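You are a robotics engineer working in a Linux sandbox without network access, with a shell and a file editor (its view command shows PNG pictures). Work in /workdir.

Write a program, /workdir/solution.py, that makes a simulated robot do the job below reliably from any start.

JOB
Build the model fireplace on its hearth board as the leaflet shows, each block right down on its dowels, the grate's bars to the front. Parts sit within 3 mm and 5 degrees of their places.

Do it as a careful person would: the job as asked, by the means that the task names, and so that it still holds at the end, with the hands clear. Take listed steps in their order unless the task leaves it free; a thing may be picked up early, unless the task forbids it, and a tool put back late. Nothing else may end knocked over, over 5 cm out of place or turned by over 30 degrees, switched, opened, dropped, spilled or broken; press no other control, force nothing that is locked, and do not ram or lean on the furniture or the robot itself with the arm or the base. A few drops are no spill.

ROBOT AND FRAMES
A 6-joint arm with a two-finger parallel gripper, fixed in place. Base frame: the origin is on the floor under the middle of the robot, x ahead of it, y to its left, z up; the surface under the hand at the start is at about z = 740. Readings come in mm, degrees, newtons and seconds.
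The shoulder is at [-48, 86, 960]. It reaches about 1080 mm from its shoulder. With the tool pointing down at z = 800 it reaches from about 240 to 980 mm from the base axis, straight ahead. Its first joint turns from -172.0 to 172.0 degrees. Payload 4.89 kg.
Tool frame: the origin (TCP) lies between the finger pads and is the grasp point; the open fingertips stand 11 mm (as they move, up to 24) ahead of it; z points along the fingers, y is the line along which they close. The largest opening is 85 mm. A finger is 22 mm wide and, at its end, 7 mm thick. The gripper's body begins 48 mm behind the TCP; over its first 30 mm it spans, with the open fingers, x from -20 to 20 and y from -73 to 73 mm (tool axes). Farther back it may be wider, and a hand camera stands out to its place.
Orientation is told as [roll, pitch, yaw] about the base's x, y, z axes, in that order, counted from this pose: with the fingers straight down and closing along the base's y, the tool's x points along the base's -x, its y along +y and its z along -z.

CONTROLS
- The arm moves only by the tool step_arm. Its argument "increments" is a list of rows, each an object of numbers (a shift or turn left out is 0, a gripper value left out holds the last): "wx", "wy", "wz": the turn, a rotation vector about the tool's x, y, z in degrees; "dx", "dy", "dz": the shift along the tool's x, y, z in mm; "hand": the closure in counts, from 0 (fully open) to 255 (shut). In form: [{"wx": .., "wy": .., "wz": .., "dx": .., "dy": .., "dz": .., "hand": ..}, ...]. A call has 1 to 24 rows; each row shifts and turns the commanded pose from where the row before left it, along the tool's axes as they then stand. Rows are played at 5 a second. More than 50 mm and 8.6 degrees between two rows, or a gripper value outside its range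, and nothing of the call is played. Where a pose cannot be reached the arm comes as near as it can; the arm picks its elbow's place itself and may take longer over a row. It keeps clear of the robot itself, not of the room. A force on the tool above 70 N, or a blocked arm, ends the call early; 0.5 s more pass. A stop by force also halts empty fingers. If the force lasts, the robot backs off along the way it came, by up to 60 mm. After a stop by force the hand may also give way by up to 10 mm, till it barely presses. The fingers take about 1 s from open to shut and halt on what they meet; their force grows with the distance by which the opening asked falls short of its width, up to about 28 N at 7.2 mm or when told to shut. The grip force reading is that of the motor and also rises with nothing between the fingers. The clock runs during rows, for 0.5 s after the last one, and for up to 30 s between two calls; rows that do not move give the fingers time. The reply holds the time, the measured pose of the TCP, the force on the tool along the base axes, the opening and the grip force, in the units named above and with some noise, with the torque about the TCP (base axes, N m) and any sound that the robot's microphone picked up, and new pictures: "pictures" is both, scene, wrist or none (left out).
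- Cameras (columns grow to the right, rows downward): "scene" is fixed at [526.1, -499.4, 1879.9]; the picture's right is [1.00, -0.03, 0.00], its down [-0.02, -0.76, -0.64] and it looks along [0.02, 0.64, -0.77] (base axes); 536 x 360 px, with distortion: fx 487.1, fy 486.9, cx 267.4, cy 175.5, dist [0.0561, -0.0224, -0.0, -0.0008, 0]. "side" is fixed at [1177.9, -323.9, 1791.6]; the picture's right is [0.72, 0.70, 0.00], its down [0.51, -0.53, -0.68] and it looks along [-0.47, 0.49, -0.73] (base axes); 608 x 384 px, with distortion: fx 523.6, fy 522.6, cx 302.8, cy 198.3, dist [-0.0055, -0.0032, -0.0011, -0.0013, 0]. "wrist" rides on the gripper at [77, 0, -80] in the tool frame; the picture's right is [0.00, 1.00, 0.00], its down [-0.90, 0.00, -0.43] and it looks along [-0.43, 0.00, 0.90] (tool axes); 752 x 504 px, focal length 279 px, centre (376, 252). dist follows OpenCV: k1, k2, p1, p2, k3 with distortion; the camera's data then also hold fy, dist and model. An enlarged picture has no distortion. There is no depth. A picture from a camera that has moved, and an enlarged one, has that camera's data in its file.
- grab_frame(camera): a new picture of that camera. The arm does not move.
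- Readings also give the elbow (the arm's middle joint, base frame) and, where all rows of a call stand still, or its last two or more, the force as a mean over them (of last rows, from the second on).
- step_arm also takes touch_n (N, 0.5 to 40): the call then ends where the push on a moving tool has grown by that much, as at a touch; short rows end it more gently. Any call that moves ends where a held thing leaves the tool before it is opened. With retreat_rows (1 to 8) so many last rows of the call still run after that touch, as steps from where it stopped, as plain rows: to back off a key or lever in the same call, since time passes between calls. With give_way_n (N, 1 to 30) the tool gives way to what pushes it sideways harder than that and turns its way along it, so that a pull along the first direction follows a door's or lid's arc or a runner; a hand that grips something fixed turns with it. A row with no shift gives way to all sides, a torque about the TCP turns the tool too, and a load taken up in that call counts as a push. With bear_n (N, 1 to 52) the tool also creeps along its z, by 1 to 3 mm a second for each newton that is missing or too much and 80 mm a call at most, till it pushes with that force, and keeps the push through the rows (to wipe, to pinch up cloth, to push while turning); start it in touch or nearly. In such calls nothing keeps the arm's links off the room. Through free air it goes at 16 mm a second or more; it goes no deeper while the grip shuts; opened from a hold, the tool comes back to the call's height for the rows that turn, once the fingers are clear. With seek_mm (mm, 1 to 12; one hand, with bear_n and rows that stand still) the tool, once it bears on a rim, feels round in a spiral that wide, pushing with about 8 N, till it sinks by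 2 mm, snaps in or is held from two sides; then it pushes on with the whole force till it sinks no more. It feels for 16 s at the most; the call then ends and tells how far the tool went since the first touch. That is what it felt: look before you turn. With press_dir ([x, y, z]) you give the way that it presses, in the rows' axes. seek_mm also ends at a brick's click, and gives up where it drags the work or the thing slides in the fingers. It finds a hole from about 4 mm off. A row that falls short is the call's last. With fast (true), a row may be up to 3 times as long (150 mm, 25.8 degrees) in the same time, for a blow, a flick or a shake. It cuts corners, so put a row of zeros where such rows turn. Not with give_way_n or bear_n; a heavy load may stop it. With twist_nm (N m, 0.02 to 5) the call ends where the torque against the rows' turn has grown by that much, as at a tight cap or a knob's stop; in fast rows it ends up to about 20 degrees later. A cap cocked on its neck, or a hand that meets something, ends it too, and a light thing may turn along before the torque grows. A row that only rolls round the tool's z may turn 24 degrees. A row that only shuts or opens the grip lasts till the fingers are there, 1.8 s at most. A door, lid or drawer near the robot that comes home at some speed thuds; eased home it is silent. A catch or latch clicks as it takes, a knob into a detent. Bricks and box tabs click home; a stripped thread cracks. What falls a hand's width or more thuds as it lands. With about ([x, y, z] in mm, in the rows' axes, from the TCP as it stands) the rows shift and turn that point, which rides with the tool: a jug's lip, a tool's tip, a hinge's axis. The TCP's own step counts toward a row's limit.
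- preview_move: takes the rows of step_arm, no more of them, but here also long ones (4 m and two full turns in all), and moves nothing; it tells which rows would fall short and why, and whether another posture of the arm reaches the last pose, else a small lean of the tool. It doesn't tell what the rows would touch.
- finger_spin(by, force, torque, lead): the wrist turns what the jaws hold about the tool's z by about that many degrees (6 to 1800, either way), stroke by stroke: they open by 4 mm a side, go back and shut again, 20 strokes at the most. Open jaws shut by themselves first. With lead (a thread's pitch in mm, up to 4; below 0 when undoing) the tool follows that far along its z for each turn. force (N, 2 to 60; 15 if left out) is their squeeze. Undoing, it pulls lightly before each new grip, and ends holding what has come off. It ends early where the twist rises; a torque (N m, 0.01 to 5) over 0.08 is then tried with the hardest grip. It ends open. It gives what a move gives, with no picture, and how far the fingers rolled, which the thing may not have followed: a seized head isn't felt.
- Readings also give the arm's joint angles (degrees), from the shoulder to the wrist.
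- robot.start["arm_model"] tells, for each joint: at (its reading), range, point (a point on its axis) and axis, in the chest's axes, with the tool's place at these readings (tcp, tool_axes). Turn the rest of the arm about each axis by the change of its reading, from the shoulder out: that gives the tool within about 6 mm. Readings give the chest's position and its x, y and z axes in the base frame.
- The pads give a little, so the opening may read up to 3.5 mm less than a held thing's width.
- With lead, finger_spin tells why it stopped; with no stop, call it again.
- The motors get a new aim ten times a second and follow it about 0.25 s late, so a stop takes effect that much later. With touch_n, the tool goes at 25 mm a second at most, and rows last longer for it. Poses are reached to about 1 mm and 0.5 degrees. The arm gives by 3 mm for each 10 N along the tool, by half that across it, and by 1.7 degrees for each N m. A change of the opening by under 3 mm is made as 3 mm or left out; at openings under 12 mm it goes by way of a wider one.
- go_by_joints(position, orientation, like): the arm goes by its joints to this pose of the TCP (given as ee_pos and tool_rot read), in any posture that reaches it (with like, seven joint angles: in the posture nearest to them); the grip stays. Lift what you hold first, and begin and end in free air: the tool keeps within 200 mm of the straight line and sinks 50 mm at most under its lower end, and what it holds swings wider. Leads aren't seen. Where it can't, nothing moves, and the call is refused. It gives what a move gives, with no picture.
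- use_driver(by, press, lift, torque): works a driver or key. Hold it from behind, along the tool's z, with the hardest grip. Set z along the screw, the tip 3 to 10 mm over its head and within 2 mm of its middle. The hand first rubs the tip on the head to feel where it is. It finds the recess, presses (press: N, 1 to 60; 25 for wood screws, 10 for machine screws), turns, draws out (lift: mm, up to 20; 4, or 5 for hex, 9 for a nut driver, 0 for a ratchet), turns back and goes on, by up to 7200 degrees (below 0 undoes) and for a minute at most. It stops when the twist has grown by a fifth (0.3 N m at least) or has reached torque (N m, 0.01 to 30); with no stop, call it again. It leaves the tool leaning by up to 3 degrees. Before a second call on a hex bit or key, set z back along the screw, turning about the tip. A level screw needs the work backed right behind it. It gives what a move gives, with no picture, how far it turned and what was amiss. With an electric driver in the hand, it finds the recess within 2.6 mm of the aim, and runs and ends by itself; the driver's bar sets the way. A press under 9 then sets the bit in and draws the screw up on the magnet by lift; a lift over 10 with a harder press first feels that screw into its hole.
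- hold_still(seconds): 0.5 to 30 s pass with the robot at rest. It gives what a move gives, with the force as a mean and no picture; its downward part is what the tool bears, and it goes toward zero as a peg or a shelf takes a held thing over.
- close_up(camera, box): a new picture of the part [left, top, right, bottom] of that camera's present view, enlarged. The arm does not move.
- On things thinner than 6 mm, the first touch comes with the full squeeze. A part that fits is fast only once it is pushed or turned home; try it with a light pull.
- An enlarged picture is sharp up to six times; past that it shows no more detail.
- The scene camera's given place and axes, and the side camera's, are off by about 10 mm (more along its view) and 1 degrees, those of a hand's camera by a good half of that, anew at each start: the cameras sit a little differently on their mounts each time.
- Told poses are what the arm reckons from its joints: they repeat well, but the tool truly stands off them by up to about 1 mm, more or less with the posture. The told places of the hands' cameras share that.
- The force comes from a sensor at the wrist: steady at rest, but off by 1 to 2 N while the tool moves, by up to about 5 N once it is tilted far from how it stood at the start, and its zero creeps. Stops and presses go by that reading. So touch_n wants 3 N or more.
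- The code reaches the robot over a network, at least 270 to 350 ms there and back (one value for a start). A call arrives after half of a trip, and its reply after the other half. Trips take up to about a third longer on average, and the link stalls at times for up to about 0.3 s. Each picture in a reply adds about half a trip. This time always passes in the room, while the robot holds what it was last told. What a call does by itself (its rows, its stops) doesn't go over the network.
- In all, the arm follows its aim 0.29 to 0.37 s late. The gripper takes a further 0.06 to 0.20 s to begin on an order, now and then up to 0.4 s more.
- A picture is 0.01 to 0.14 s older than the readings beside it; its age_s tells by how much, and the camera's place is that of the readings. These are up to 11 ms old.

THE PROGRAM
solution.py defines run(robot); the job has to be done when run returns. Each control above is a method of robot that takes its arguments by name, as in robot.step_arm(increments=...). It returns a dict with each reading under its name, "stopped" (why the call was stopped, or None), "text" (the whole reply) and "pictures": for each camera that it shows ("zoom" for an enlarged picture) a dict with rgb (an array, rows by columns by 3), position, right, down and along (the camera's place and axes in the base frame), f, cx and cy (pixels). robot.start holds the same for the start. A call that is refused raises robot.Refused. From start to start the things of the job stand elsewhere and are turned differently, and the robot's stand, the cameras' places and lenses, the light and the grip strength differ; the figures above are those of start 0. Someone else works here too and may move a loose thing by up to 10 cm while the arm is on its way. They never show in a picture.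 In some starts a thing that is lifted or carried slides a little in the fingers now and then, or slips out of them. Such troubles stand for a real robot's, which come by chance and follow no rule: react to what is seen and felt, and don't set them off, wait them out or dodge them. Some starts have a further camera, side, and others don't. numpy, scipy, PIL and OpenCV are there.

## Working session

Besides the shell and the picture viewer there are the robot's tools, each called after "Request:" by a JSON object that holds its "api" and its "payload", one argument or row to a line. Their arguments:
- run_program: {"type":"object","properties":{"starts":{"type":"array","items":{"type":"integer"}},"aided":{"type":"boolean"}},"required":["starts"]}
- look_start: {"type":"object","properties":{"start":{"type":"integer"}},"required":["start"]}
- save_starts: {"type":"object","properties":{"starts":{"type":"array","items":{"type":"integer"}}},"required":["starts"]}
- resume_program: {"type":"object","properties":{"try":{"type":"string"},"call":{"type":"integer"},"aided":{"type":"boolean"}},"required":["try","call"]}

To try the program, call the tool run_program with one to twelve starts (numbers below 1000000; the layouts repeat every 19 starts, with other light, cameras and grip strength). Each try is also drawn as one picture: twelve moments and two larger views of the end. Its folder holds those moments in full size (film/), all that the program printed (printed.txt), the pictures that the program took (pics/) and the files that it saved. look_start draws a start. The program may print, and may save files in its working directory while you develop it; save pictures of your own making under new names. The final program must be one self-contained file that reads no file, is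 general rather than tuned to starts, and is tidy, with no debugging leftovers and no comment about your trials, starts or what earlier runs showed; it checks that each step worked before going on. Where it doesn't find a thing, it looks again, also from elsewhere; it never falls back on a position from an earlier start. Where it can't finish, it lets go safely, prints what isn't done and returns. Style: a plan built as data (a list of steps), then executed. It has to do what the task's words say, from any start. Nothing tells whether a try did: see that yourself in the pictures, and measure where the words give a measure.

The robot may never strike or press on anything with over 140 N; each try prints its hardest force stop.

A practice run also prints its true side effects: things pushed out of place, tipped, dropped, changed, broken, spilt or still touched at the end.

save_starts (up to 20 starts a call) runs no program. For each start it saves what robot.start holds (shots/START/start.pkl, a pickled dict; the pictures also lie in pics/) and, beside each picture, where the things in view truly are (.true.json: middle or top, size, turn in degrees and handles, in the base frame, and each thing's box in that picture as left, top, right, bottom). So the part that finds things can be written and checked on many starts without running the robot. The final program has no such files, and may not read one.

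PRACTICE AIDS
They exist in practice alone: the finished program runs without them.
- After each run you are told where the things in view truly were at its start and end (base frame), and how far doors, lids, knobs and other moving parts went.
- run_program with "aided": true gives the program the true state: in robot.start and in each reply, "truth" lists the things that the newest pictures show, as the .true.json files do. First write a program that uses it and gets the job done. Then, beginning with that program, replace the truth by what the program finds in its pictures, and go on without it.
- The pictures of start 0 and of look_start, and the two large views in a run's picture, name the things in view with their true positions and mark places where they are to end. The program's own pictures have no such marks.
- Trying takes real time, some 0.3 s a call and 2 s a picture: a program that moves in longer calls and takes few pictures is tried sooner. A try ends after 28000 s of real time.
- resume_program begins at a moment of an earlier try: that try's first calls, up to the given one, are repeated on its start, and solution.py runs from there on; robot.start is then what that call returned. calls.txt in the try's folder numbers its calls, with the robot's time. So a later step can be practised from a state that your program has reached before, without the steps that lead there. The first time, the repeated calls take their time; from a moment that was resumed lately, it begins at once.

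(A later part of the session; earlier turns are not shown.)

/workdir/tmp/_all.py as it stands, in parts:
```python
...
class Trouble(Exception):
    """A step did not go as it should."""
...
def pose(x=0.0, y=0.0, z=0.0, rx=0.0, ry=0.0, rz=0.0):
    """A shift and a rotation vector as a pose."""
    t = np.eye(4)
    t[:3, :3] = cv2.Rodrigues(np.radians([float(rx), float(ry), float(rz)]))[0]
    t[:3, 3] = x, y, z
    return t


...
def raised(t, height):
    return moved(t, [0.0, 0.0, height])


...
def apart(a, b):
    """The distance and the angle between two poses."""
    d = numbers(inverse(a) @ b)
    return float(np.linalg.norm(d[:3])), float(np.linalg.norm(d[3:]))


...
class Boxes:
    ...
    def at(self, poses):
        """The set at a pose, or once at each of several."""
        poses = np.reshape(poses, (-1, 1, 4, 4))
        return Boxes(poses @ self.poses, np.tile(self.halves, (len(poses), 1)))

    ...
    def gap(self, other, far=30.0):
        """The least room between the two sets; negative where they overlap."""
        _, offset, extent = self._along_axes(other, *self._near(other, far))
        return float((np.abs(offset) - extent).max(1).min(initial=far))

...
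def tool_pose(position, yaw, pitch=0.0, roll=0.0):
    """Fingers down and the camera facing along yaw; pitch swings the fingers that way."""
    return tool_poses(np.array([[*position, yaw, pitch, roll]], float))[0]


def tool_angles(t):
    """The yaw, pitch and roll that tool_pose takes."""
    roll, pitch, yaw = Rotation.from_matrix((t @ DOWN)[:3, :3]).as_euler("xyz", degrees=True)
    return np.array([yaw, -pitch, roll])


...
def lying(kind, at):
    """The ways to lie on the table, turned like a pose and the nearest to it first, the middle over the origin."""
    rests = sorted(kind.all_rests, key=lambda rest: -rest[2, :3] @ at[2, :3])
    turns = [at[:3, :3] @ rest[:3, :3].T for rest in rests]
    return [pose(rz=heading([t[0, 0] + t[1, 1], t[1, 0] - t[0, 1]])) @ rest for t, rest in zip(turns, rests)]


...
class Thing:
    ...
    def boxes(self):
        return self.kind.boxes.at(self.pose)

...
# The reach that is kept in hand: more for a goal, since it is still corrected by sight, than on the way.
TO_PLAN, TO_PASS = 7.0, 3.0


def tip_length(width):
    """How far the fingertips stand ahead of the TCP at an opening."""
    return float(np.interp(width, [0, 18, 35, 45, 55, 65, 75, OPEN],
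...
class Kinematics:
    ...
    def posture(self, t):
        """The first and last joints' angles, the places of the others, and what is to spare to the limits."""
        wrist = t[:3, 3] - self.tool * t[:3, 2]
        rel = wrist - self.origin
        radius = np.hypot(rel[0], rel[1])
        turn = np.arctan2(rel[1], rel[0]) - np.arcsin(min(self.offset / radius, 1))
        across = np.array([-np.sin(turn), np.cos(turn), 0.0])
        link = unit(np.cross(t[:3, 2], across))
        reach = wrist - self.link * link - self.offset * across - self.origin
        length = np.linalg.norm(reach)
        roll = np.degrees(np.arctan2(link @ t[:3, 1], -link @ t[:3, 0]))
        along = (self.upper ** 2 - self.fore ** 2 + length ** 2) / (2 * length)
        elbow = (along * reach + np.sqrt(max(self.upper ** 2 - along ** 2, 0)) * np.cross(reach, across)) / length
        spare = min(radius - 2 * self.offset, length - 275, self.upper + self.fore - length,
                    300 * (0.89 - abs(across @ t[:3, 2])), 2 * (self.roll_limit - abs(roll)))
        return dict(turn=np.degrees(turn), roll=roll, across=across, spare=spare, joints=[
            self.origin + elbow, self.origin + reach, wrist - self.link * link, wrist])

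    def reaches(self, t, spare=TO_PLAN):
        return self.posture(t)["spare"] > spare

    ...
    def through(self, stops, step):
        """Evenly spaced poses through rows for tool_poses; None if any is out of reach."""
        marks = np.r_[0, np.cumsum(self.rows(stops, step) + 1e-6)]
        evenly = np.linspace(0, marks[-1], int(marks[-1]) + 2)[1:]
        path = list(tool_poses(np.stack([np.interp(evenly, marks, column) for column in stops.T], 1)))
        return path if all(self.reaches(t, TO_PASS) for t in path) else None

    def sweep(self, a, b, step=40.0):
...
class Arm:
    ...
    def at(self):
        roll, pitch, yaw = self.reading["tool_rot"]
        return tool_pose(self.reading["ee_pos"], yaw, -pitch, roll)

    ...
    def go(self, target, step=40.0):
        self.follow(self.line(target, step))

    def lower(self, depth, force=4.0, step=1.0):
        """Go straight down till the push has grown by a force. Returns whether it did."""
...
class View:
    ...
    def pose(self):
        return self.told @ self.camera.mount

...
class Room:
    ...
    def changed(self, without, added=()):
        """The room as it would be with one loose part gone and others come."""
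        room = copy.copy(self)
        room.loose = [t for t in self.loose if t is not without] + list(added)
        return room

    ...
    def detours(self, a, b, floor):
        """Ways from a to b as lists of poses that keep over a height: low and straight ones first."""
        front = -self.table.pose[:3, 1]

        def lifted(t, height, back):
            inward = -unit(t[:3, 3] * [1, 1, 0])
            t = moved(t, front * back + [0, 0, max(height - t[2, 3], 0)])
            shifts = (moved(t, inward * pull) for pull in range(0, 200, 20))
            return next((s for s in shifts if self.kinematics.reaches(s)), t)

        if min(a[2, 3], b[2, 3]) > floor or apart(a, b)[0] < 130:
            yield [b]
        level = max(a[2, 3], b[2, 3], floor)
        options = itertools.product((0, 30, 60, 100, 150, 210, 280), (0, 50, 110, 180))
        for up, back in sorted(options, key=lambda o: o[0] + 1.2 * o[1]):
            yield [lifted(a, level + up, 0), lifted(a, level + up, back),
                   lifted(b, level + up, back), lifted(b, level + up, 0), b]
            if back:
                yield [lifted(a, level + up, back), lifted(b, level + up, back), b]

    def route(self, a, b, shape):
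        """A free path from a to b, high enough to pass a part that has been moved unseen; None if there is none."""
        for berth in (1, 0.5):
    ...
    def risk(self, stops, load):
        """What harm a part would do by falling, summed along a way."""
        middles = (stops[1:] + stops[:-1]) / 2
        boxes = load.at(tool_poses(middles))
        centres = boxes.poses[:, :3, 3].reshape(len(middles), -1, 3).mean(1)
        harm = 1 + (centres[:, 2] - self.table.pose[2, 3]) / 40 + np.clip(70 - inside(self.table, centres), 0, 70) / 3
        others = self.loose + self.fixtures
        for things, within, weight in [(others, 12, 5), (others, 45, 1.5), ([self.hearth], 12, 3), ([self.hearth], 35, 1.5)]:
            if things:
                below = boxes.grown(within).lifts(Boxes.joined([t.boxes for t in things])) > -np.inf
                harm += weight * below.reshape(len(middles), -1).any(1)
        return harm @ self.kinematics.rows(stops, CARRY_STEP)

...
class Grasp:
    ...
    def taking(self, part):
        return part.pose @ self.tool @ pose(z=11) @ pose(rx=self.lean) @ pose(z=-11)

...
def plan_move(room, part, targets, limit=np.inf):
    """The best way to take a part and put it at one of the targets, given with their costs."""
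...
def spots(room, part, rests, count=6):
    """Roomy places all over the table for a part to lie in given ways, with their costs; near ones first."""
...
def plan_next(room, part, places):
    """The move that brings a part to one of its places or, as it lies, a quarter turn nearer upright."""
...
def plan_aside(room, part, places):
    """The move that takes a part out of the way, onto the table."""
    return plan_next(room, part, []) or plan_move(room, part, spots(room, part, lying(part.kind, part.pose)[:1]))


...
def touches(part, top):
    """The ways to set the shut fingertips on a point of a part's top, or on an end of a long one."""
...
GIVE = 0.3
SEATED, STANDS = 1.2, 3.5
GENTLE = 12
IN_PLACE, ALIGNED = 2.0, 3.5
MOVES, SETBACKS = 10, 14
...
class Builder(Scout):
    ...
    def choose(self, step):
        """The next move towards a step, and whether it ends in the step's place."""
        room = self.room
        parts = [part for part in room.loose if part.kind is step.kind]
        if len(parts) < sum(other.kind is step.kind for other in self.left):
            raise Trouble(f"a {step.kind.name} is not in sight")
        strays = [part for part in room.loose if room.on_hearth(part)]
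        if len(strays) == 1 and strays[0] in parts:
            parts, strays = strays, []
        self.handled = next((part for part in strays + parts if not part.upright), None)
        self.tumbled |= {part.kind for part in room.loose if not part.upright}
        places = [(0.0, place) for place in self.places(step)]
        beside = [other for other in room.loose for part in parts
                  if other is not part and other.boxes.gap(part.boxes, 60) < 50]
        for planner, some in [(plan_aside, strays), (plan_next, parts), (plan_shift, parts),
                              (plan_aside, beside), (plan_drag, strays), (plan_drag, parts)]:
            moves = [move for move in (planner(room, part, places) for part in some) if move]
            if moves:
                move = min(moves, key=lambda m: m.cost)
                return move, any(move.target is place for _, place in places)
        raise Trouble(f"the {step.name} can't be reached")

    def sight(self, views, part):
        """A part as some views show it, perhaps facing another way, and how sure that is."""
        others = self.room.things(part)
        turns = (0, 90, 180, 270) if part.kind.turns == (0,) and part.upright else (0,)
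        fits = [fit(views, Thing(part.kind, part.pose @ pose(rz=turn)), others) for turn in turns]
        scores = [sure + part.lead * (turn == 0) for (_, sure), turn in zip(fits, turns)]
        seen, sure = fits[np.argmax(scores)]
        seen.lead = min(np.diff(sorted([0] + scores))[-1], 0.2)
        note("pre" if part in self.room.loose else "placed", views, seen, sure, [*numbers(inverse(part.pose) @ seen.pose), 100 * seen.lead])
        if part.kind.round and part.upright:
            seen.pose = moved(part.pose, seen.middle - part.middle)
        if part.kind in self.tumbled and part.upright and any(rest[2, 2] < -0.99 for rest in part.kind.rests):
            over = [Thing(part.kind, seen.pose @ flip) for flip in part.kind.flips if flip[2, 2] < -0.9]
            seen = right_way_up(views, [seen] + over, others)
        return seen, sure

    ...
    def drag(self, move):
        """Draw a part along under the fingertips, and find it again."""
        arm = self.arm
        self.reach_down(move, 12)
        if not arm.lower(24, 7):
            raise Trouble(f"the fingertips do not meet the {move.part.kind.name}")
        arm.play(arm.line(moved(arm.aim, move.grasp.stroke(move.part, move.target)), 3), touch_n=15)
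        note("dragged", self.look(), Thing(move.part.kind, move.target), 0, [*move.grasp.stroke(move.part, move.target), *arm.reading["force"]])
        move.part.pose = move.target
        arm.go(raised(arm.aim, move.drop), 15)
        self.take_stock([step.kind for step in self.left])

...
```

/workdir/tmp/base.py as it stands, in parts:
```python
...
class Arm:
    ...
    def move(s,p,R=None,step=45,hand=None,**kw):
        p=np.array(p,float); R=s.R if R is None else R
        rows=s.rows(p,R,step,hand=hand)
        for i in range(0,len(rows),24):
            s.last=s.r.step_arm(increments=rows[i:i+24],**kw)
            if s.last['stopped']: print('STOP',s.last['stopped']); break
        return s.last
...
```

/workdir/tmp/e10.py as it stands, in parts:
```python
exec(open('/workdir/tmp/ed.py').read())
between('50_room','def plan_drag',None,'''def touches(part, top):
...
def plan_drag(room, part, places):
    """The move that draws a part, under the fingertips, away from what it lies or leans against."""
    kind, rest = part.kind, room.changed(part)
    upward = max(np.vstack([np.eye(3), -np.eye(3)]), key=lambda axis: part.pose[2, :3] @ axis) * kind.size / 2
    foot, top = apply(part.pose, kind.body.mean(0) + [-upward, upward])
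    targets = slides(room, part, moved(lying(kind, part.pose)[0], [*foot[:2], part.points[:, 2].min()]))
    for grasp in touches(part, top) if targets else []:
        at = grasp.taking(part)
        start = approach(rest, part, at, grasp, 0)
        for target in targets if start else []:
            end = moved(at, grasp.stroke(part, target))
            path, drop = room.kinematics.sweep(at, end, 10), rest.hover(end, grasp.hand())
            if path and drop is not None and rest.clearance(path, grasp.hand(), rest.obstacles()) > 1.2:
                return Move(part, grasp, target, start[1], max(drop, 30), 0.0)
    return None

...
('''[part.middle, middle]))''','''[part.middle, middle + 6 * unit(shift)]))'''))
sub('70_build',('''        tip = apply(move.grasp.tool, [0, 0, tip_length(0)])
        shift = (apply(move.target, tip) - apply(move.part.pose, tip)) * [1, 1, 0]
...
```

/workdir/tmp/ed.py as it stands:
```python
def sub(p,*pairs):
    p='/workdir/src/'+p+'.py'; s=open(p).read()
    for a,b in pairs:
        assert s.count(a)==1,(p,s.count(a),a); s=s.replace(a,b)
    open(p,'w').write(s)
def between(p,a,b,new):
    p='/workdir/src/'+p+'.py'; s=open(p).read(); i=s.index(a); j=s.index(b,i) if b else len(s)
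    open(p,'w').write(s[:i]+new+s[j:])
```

```bash
cd /workdir && cat > tmp/e11.py <<'E'
exec(open('/workdir/tmp/ed.py').read())
sub('30_arm',('''        spare = min(radius - 2 * self.offset, length - 275, self.upper + self.fore - length,
                    300 * (0.89 - abs(across @ t[:3, 2])), 2 * (self.roll_limit - abs(roll)))
''','''        spare = min(radius - 2 * self.offset, (length - 240) / 6, self.upper + self.fore - length,
                    AHEAD - abs(np.degrees(turn)), 300 * (0.89 - abs(across @ t[:3, 2])),
                    2 * (self.roll_limit - abs(roll)))
'''),
('''TO_PLAN, TO_PASS = 7.0, 3.0
''','''TO_PLAN, TO_PASS = 7.0, 3.0

# How far the first joint may turn with the wrist still clear of the robot's own body.
AHEAD = 92.0
'''),
('''        return path if all(self.reaches(t, TO_PASS) for t in path) else None
''','''        rolls = [p["roll"] for p in itertools.takewhile(lambda p: p["spare"] > TO_PASS, map(self.posture, path))]
        return path if len(rolls) == len(path) and (np.abs(np.diff(rolls)) < 90).all() else None
'''))
sub('50_room',
('''        if min(a[2, 3], b[2, 3]) > floor or''','''        def plumb(t):
            return tool_pose(t[:3, 3], tool_angles(t)[0])

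        if min(a[2, 3], b[2, 3]) > floor or'''),
('''                yield [lifted(a, level + up, back), lifted(b, level + up, back), b]
''','''                yield [lifted(a, level + up, back), lifted(b, level + up, back), b]
            if max(a[2, 2], b[2, 2]) > -0.9:
                yield [lifted(plumb(a), level + up, back), lifted(plumb(b), level + up, back), b]
'''),
('''        others = self.loose + self.fixtures
        for things, within, weight in [(others, 12, 5), (others, 45, 1.5), ([self.hearth], 12, 3), ([self.hearth], 35, 1.5)]:
''','''        others, hearth = self.loose + self.fixtures, [self.hearth]
        for things, within, weight in [(others, 12, 5), (others, 45, 1.5), (hearth, 12, 3), (hearth, 35, 1.5)]:
'''),
('''    return plan_next(room, part, []) or plan_move(room, part, spots(room, part, lying(part.kind, part.pose)[:1]))
''','''    targets = [spot for spot in spots(room, part, lying(part.kind, part.pose)[:1])
               if apart(spot[1], part.pose)[0] > 90]
    return plan_next(room, part, []) or plan_move(room, part, targets)
'''),
('''    for grasp in touches(part, top) if targets else []:
''','''    tries = sum(np.linalg.norm(at[:3, 3] - top) < max(kind.size) / 2 + 25 for at in room.barred)
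    targets = list(np.roll(targets, -tries, axis=0))
    for grasp in touches(part, top) if targets else []:
'''))
sub('70_build',
('''        beside = [other for other in room.loose for part in parts
                  if other is not part and other.boxes.gap(part.boxes, 60) < 50]
''','''        beside = (other for other, part in itertools.product(room.loose, parts) if other is not part
                  and other.boxes.gap(part.boxes, 60) < 50 and plan_aside(room.changed(other), part, places))
'''),
('''        if not arm.lower(24, 7):
            raise Trouble(f"the fingertips do not meet the {move.part.kind.name}")
''','''        self.room.barred.append(move.grasp.taking(move.part))
        if not arm.lower(24):
            raise Trouble(f"the fingertips do not meet the {move.part.kind.name}")
        arm.go(raised(arm.aim, -GIVE * DRAG))
'''),
('GENTLE = 12\n','GENTLE, DRAG = 12, 7\n'),
('''        if part.kind in self.tumbled and part.upright and any(rest[2, 2] < -0.99 for rest in part.kind.rests):
''','''        reversible = any(rest[2, 2] < -0.99 for rest in part.kind.rests)
        if part.kind in self.tumbled and reversible and abs(part.pose[2, 2]) > 0.99:
'''))
E
python3 tmp/e11.py; sed -n '1,94p' src/45_search.py | sed -n '/^class Grid/,/^def inside/p' | head -5 >/dev/null; sed -n '/^class Fall/,/^class Survey/p' src/45_search.py; sed -n '41,70p' runs/031_start321/log.txt | grep -E "fallen|survey|pre|==" | cut -c1-150
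```

```text
class Fall:
    """The search for a fallen part: many poses, each let down on what is there, are tried on the views."""

    STRIDE = 4

    def __init__(self, views, known, kind, place):
        self.known, self.kind, self.place = known[:1] + known[2:], kind, place
        self.views = sorted(best_views(views, place, len(views)), key=lambda view: -view.scale(place))[:6]
        self.maps = [self.evidence(view) for view in self.views]
        self.grid = Grid(pose(*place[:2]), 480, 480, 4.0)
        cells = [self.grid.place(column, row, 0)[:3, 3] for row, column in np.ndindex(self.grid.shape)]
        self.ground = cv2.erode(np.float32(ground(self.known, cells)).reshape(self.grid.shape), disc(3))
        marks = np.array(list(itertools.product((-1, -0.8, -0.4, 0, 0.4, 0.8, 1), repeat=3)))
        marks = marks[np.isin((np.abs(marks) == 1).sum(1), (1, 2))]
        self.points, self.outward = marks * kind.size / 2, np.trunc(marks)
        on_edge = np.abs(self.outward).sum(1) == 2
        spans = np.where(self.outward, 1, np.array(kind.size) / 5).prod(1)
        self.area, self.length = spans * ~on_edge, spans * on_edge
        self.along = (self.outward == 0) * on_edge[:, None]

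    def evidence(self, view):
        """Coarse maps: the odds for the part against what is known there, that thing's distance, and edges."""
        rows, columns = np.mgrid[0:view.shape[1]:self.STRIDE, 0:view.shape[0]:self.STRIDE]
        solids, depth = view.cast(np.c_[columns.ravel(), rows.ravel()].astype(float), self.known)
        names = finishes(solids)
        colour = cv2.blur(view.colour, (self.STRIDE,) * 2)[rows, columns].reshape(-1, 3)

        def like(finish):
            return np.exp(-0.5 * np.square((colour - finish) / [0.1, 0.07, 0.55]).sum(1))

        usual = like([FINISH[name] for name in names])
        own = np.max([like(FINISH[name]) for name in set(finishes(self.kind.solids)) - {"wood", "log", "hole"}], 0)
        odds = (own - usual) / (own + usual + 0.05) * (np.isfinite(depth) & ~np.isin(names, ("hand", "paper")))
        edges = cv2.GaussianBlur(view.edges(2.0), (0, 0), 2.0)[rows, columns]
        return np.float32(np.dstack([np.c_[odds, np.minimum(depth, 2000)].reshape(edges.shape), edges]))

    def sunk(self, points):
        """How far the deepest of some points lies under the top of what is there."""
        cells = apply(inverse(self.grid.frame), points)[..., :2] / self.grid.cell
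        return (View.sample(self.ground, cells.round()) - points[..., 2]).max(-1)

    def tried(self, poses):
        """Let poses of the part's middle down till they touch. Returns how far the views bear each out."""
        turns = poses[:, :3, :3].transpose(0, 2, 1)
        total = 100 * np.minimum(inside(self.known[0], poses[:, :3, 3]) - 10, 0)
        points = self.points @ turns + poses[:, None, :3, 3]
        rise = self.sunk(points)
        poses[:, 2, 3] += rise
        points[..., 2] += rise[:, None]
        for view, maps in zip(self.views, self.maps):
            sight = view.pose[:3, 3] - points
            distance = np.linalg.norm(sight, axis=2)
            facing = (sight @ poses[:, :3, :3] * self.outward).max(2) / distance
            pixels = view.pixels(points)
            odds, depth, *edge = np.moveaxis(View.sample(maps, pixels / self.STRIDE), 2, 0)
            x, y = np.moveaxis(unit(view.pixels(points + self.along @ turns) - pixels), 2, 0)
            lined = edge[0] * (y * y - x * x) - edge[1] * 2 * x * y
            seen = (facing > 0) & (distance < depth + 6)
            total = total + (seen * facing * odds) @ self.area + 8 * (seen * lined) @ self.length
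        return total

    def likeliest(self, spread):
        """The pose of the part's bulk, by random steps uphill from many beginnings."""
        random = np.random.default_rng(0)
        rests = itertools.islice(itertools.cycle(self.kind.all_rests), 2000)
        poses = np.array([pose(rz=random.uniform(0, 360)) @ rest for rest in rests] * 2)
        poses[2000:, :3, :3] = Rotation.random(2000, random).as_matrix()
        poses[:, :3, 3] = self.place + random.normal(0, spread, (len(poses), 3))
        scores = np.concatenate([self.tried(some) for some in np.split(poses, 4)])
        for keep, reach in zip(np.geomspace(200, 10, 24).astype(int), np.geomspace(10, 1, 24)):
            steps = random.normal(0, reach, (800 // keep * keep, 6))
            steps[:keep] = steps[random.random(steps.shape) < 0.5] = 0
            poses = np.tile(poses[np.argsort(-scores)[:keep]], (800 // keep, 1, 1))
            poses[:, :3, :3] = Rotation.from_rotvec(1.5 * steps[:, 3:], True).as_matrix() @ poses[:, :3, :3]
            poses[:, :3, 3] += steps[:, :3]
            scores = self.tried(poses).reshape(-1, keep)
            poses, scores = poses[scores.argmax(0) * keep + np.arange(keep)], scores.max(0)
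        return poses[scores.argmax()] @ pose(*-self.kind.body.mean(0))


class Survey:
 42 c153 survey     10.00 [9.8, 5.4, 8.1, 7.5, 7.8, 7.3, 6.5, 8.0, 8.1, 8.9, 8.4, 8.5] 
 43 c162 fallen log rack 0.62 [4.9, -0.2, 0.1, 10.0] true-est(tool) [-1.0, -1.3, -1.4] yaw 1 tilt 0
 44 c162 fallen log rack 0.32 [1.5, 2.9, -8.8, 3.9] true-est(tool) [-407.0, -31.0, -78.8] yaw -59 tilt 0
 45 c162 survey     11.00 [9.8, 5.4, 8.1, 7.5, 7.8, 7.3, 6.5, 8.0, 8.1, 8.9, 8.4, 8.5, 5.2] 
 47 c170 == left log rack 0.00 [0.0, -0.0, 0.0, 0.0, 0.0, 45.0, 43.9, 30.0, 0.0, 0.0, 10.0] 
 49 c176 pre        0.84 [-0.1, 0.3, 0.0, 0.0, 0.0, 179.6, 20.0] true-est(tool) [0.9, 0.0, -0.2] yaw -0 tilt 0
 50 c176 == left log rack 0.00 [-0.0, -0.0, 0.0, 0.0, 0.0, 45.0, 39.3, 30.0, 0.0, 0.0, 10.0] 
 52 c182 pre        0.90 [1.2, 0.3, 0.0, 0.0, 0.0, -0.2, 20.0] true-est(tool) [0.3, -0.3, -0.2] yaw -0 tilt 0
 54 c205 survey     10.00 [9.3, 5.6, 8.0, 7.3, 8.2, 6.8, 7.3, 7.6, 8.1, 8.7, 8.8, 8.4] 
 55 c213 fallen log rack 0.13 [0.8, -9.8, 1.3, 1.5] true-est(tool) [-89.7, -60.1, 79.7] yaw 8 tilt 0
 56 c213 fallen log rack 0.31 [0.0, 3.7, -8.5, 3.8] true-est(tool) [325.7, 211.5, -150.0] yaw -57 tilt 0
 57 c213 survey     10.00 [9.3, 5.6, 8.0, 7.3, 8.2, 6.8, 7.3, 7.6, 8.1, 8.7, 8.8, 8.4] 
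 59 c229 survey     10.00 [9.5, 5.7, 8.2, 8.8, 8.5, 6.8, 6.5, 8.0, 7.6, 8.9, 8.2, 8.2] 
 60 c237 fallen log rack 0.10 [0.6, 9.1, 3.8, -1.6] true-est(tool) [-53.9, -112.2, 64.3] yaw -20 tilt 0
 61 c239 fallen log rack 0.32 [0.0, -8.3, -4.6, 3.2] true-est(tool) [205.1, 315.9, -186.2] yaw 86 tilt 0
 62 c239 survey     10.00 [9.5, 5.7, 8.2, 8.8, 8.5, 6.8, 6.5, 8.0, 7.6, 8.9, 8.2, 8.2] 
 64 c255 survey     10.00 [9.5, 6.0, 7.9, 7.9, 8.1, 7.9, 7.3, 7.6, 7.6, 8.7, 7.8, 8.8] 
 65 c260 fallen log rack 0.12 [0.5, -8.9, -3.6, -2.7] true-est(tool) [-132.1, -166.2, 122.9] yaw -6 tilt 0
 66 c260 fallen log rack 0.29 [0.0, -8.0, -4.5, 4.0] true-est(tool) [-1.1, 337.2, -246.4] yaw 80 tilt 0
 67 c260 survey     10.00 [9.5, 6.0, 7.9, 7.9, 8.1, 7.9, 7.3, 7.6, 7.6, 8.7, 7.8, 8.8] 
 69 c278 survey     10.00 [9.7, 5.2, 8.0, 7.0, 7.8, 7.1, 7.1, 7.4, 8.0, 8.5, 8.4, 7.5] 
 70 c286 fallen log rack 0.18 [0.9, -1.6, -0.8, -9.8] true-est(tool) [-96.2, -56.8, 69.3] yaw -40 tilt 0
```

```bash
cd /workdir; ls; cat build.sh; wc -l src/*
```

```text
__pycache__
build.sh
pics
runs
shots
solution.py
src
start0
tmp
#!/bin/sh
# with a dev file: keep the note lines; without: the final program
if [ -n "$1" ]; then cat src/[0-9]*.py "$@" > solution.py
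else cat src/[0-9]*.py | grep -Ev '^\s*note(_sure)?\(' > solution.py; fi
python3 -m py_compile solution.py
    23 src/00_head.py
   151 src/10_geom.py
   263 src/20_parts.py
   194 src/30_arm.py
   364 src/40_vision.py
   298 src/45_search.py
   390 src/50_room.py
   183 src/60_scout.py
   418 src/70_build.py
  2284 total
```

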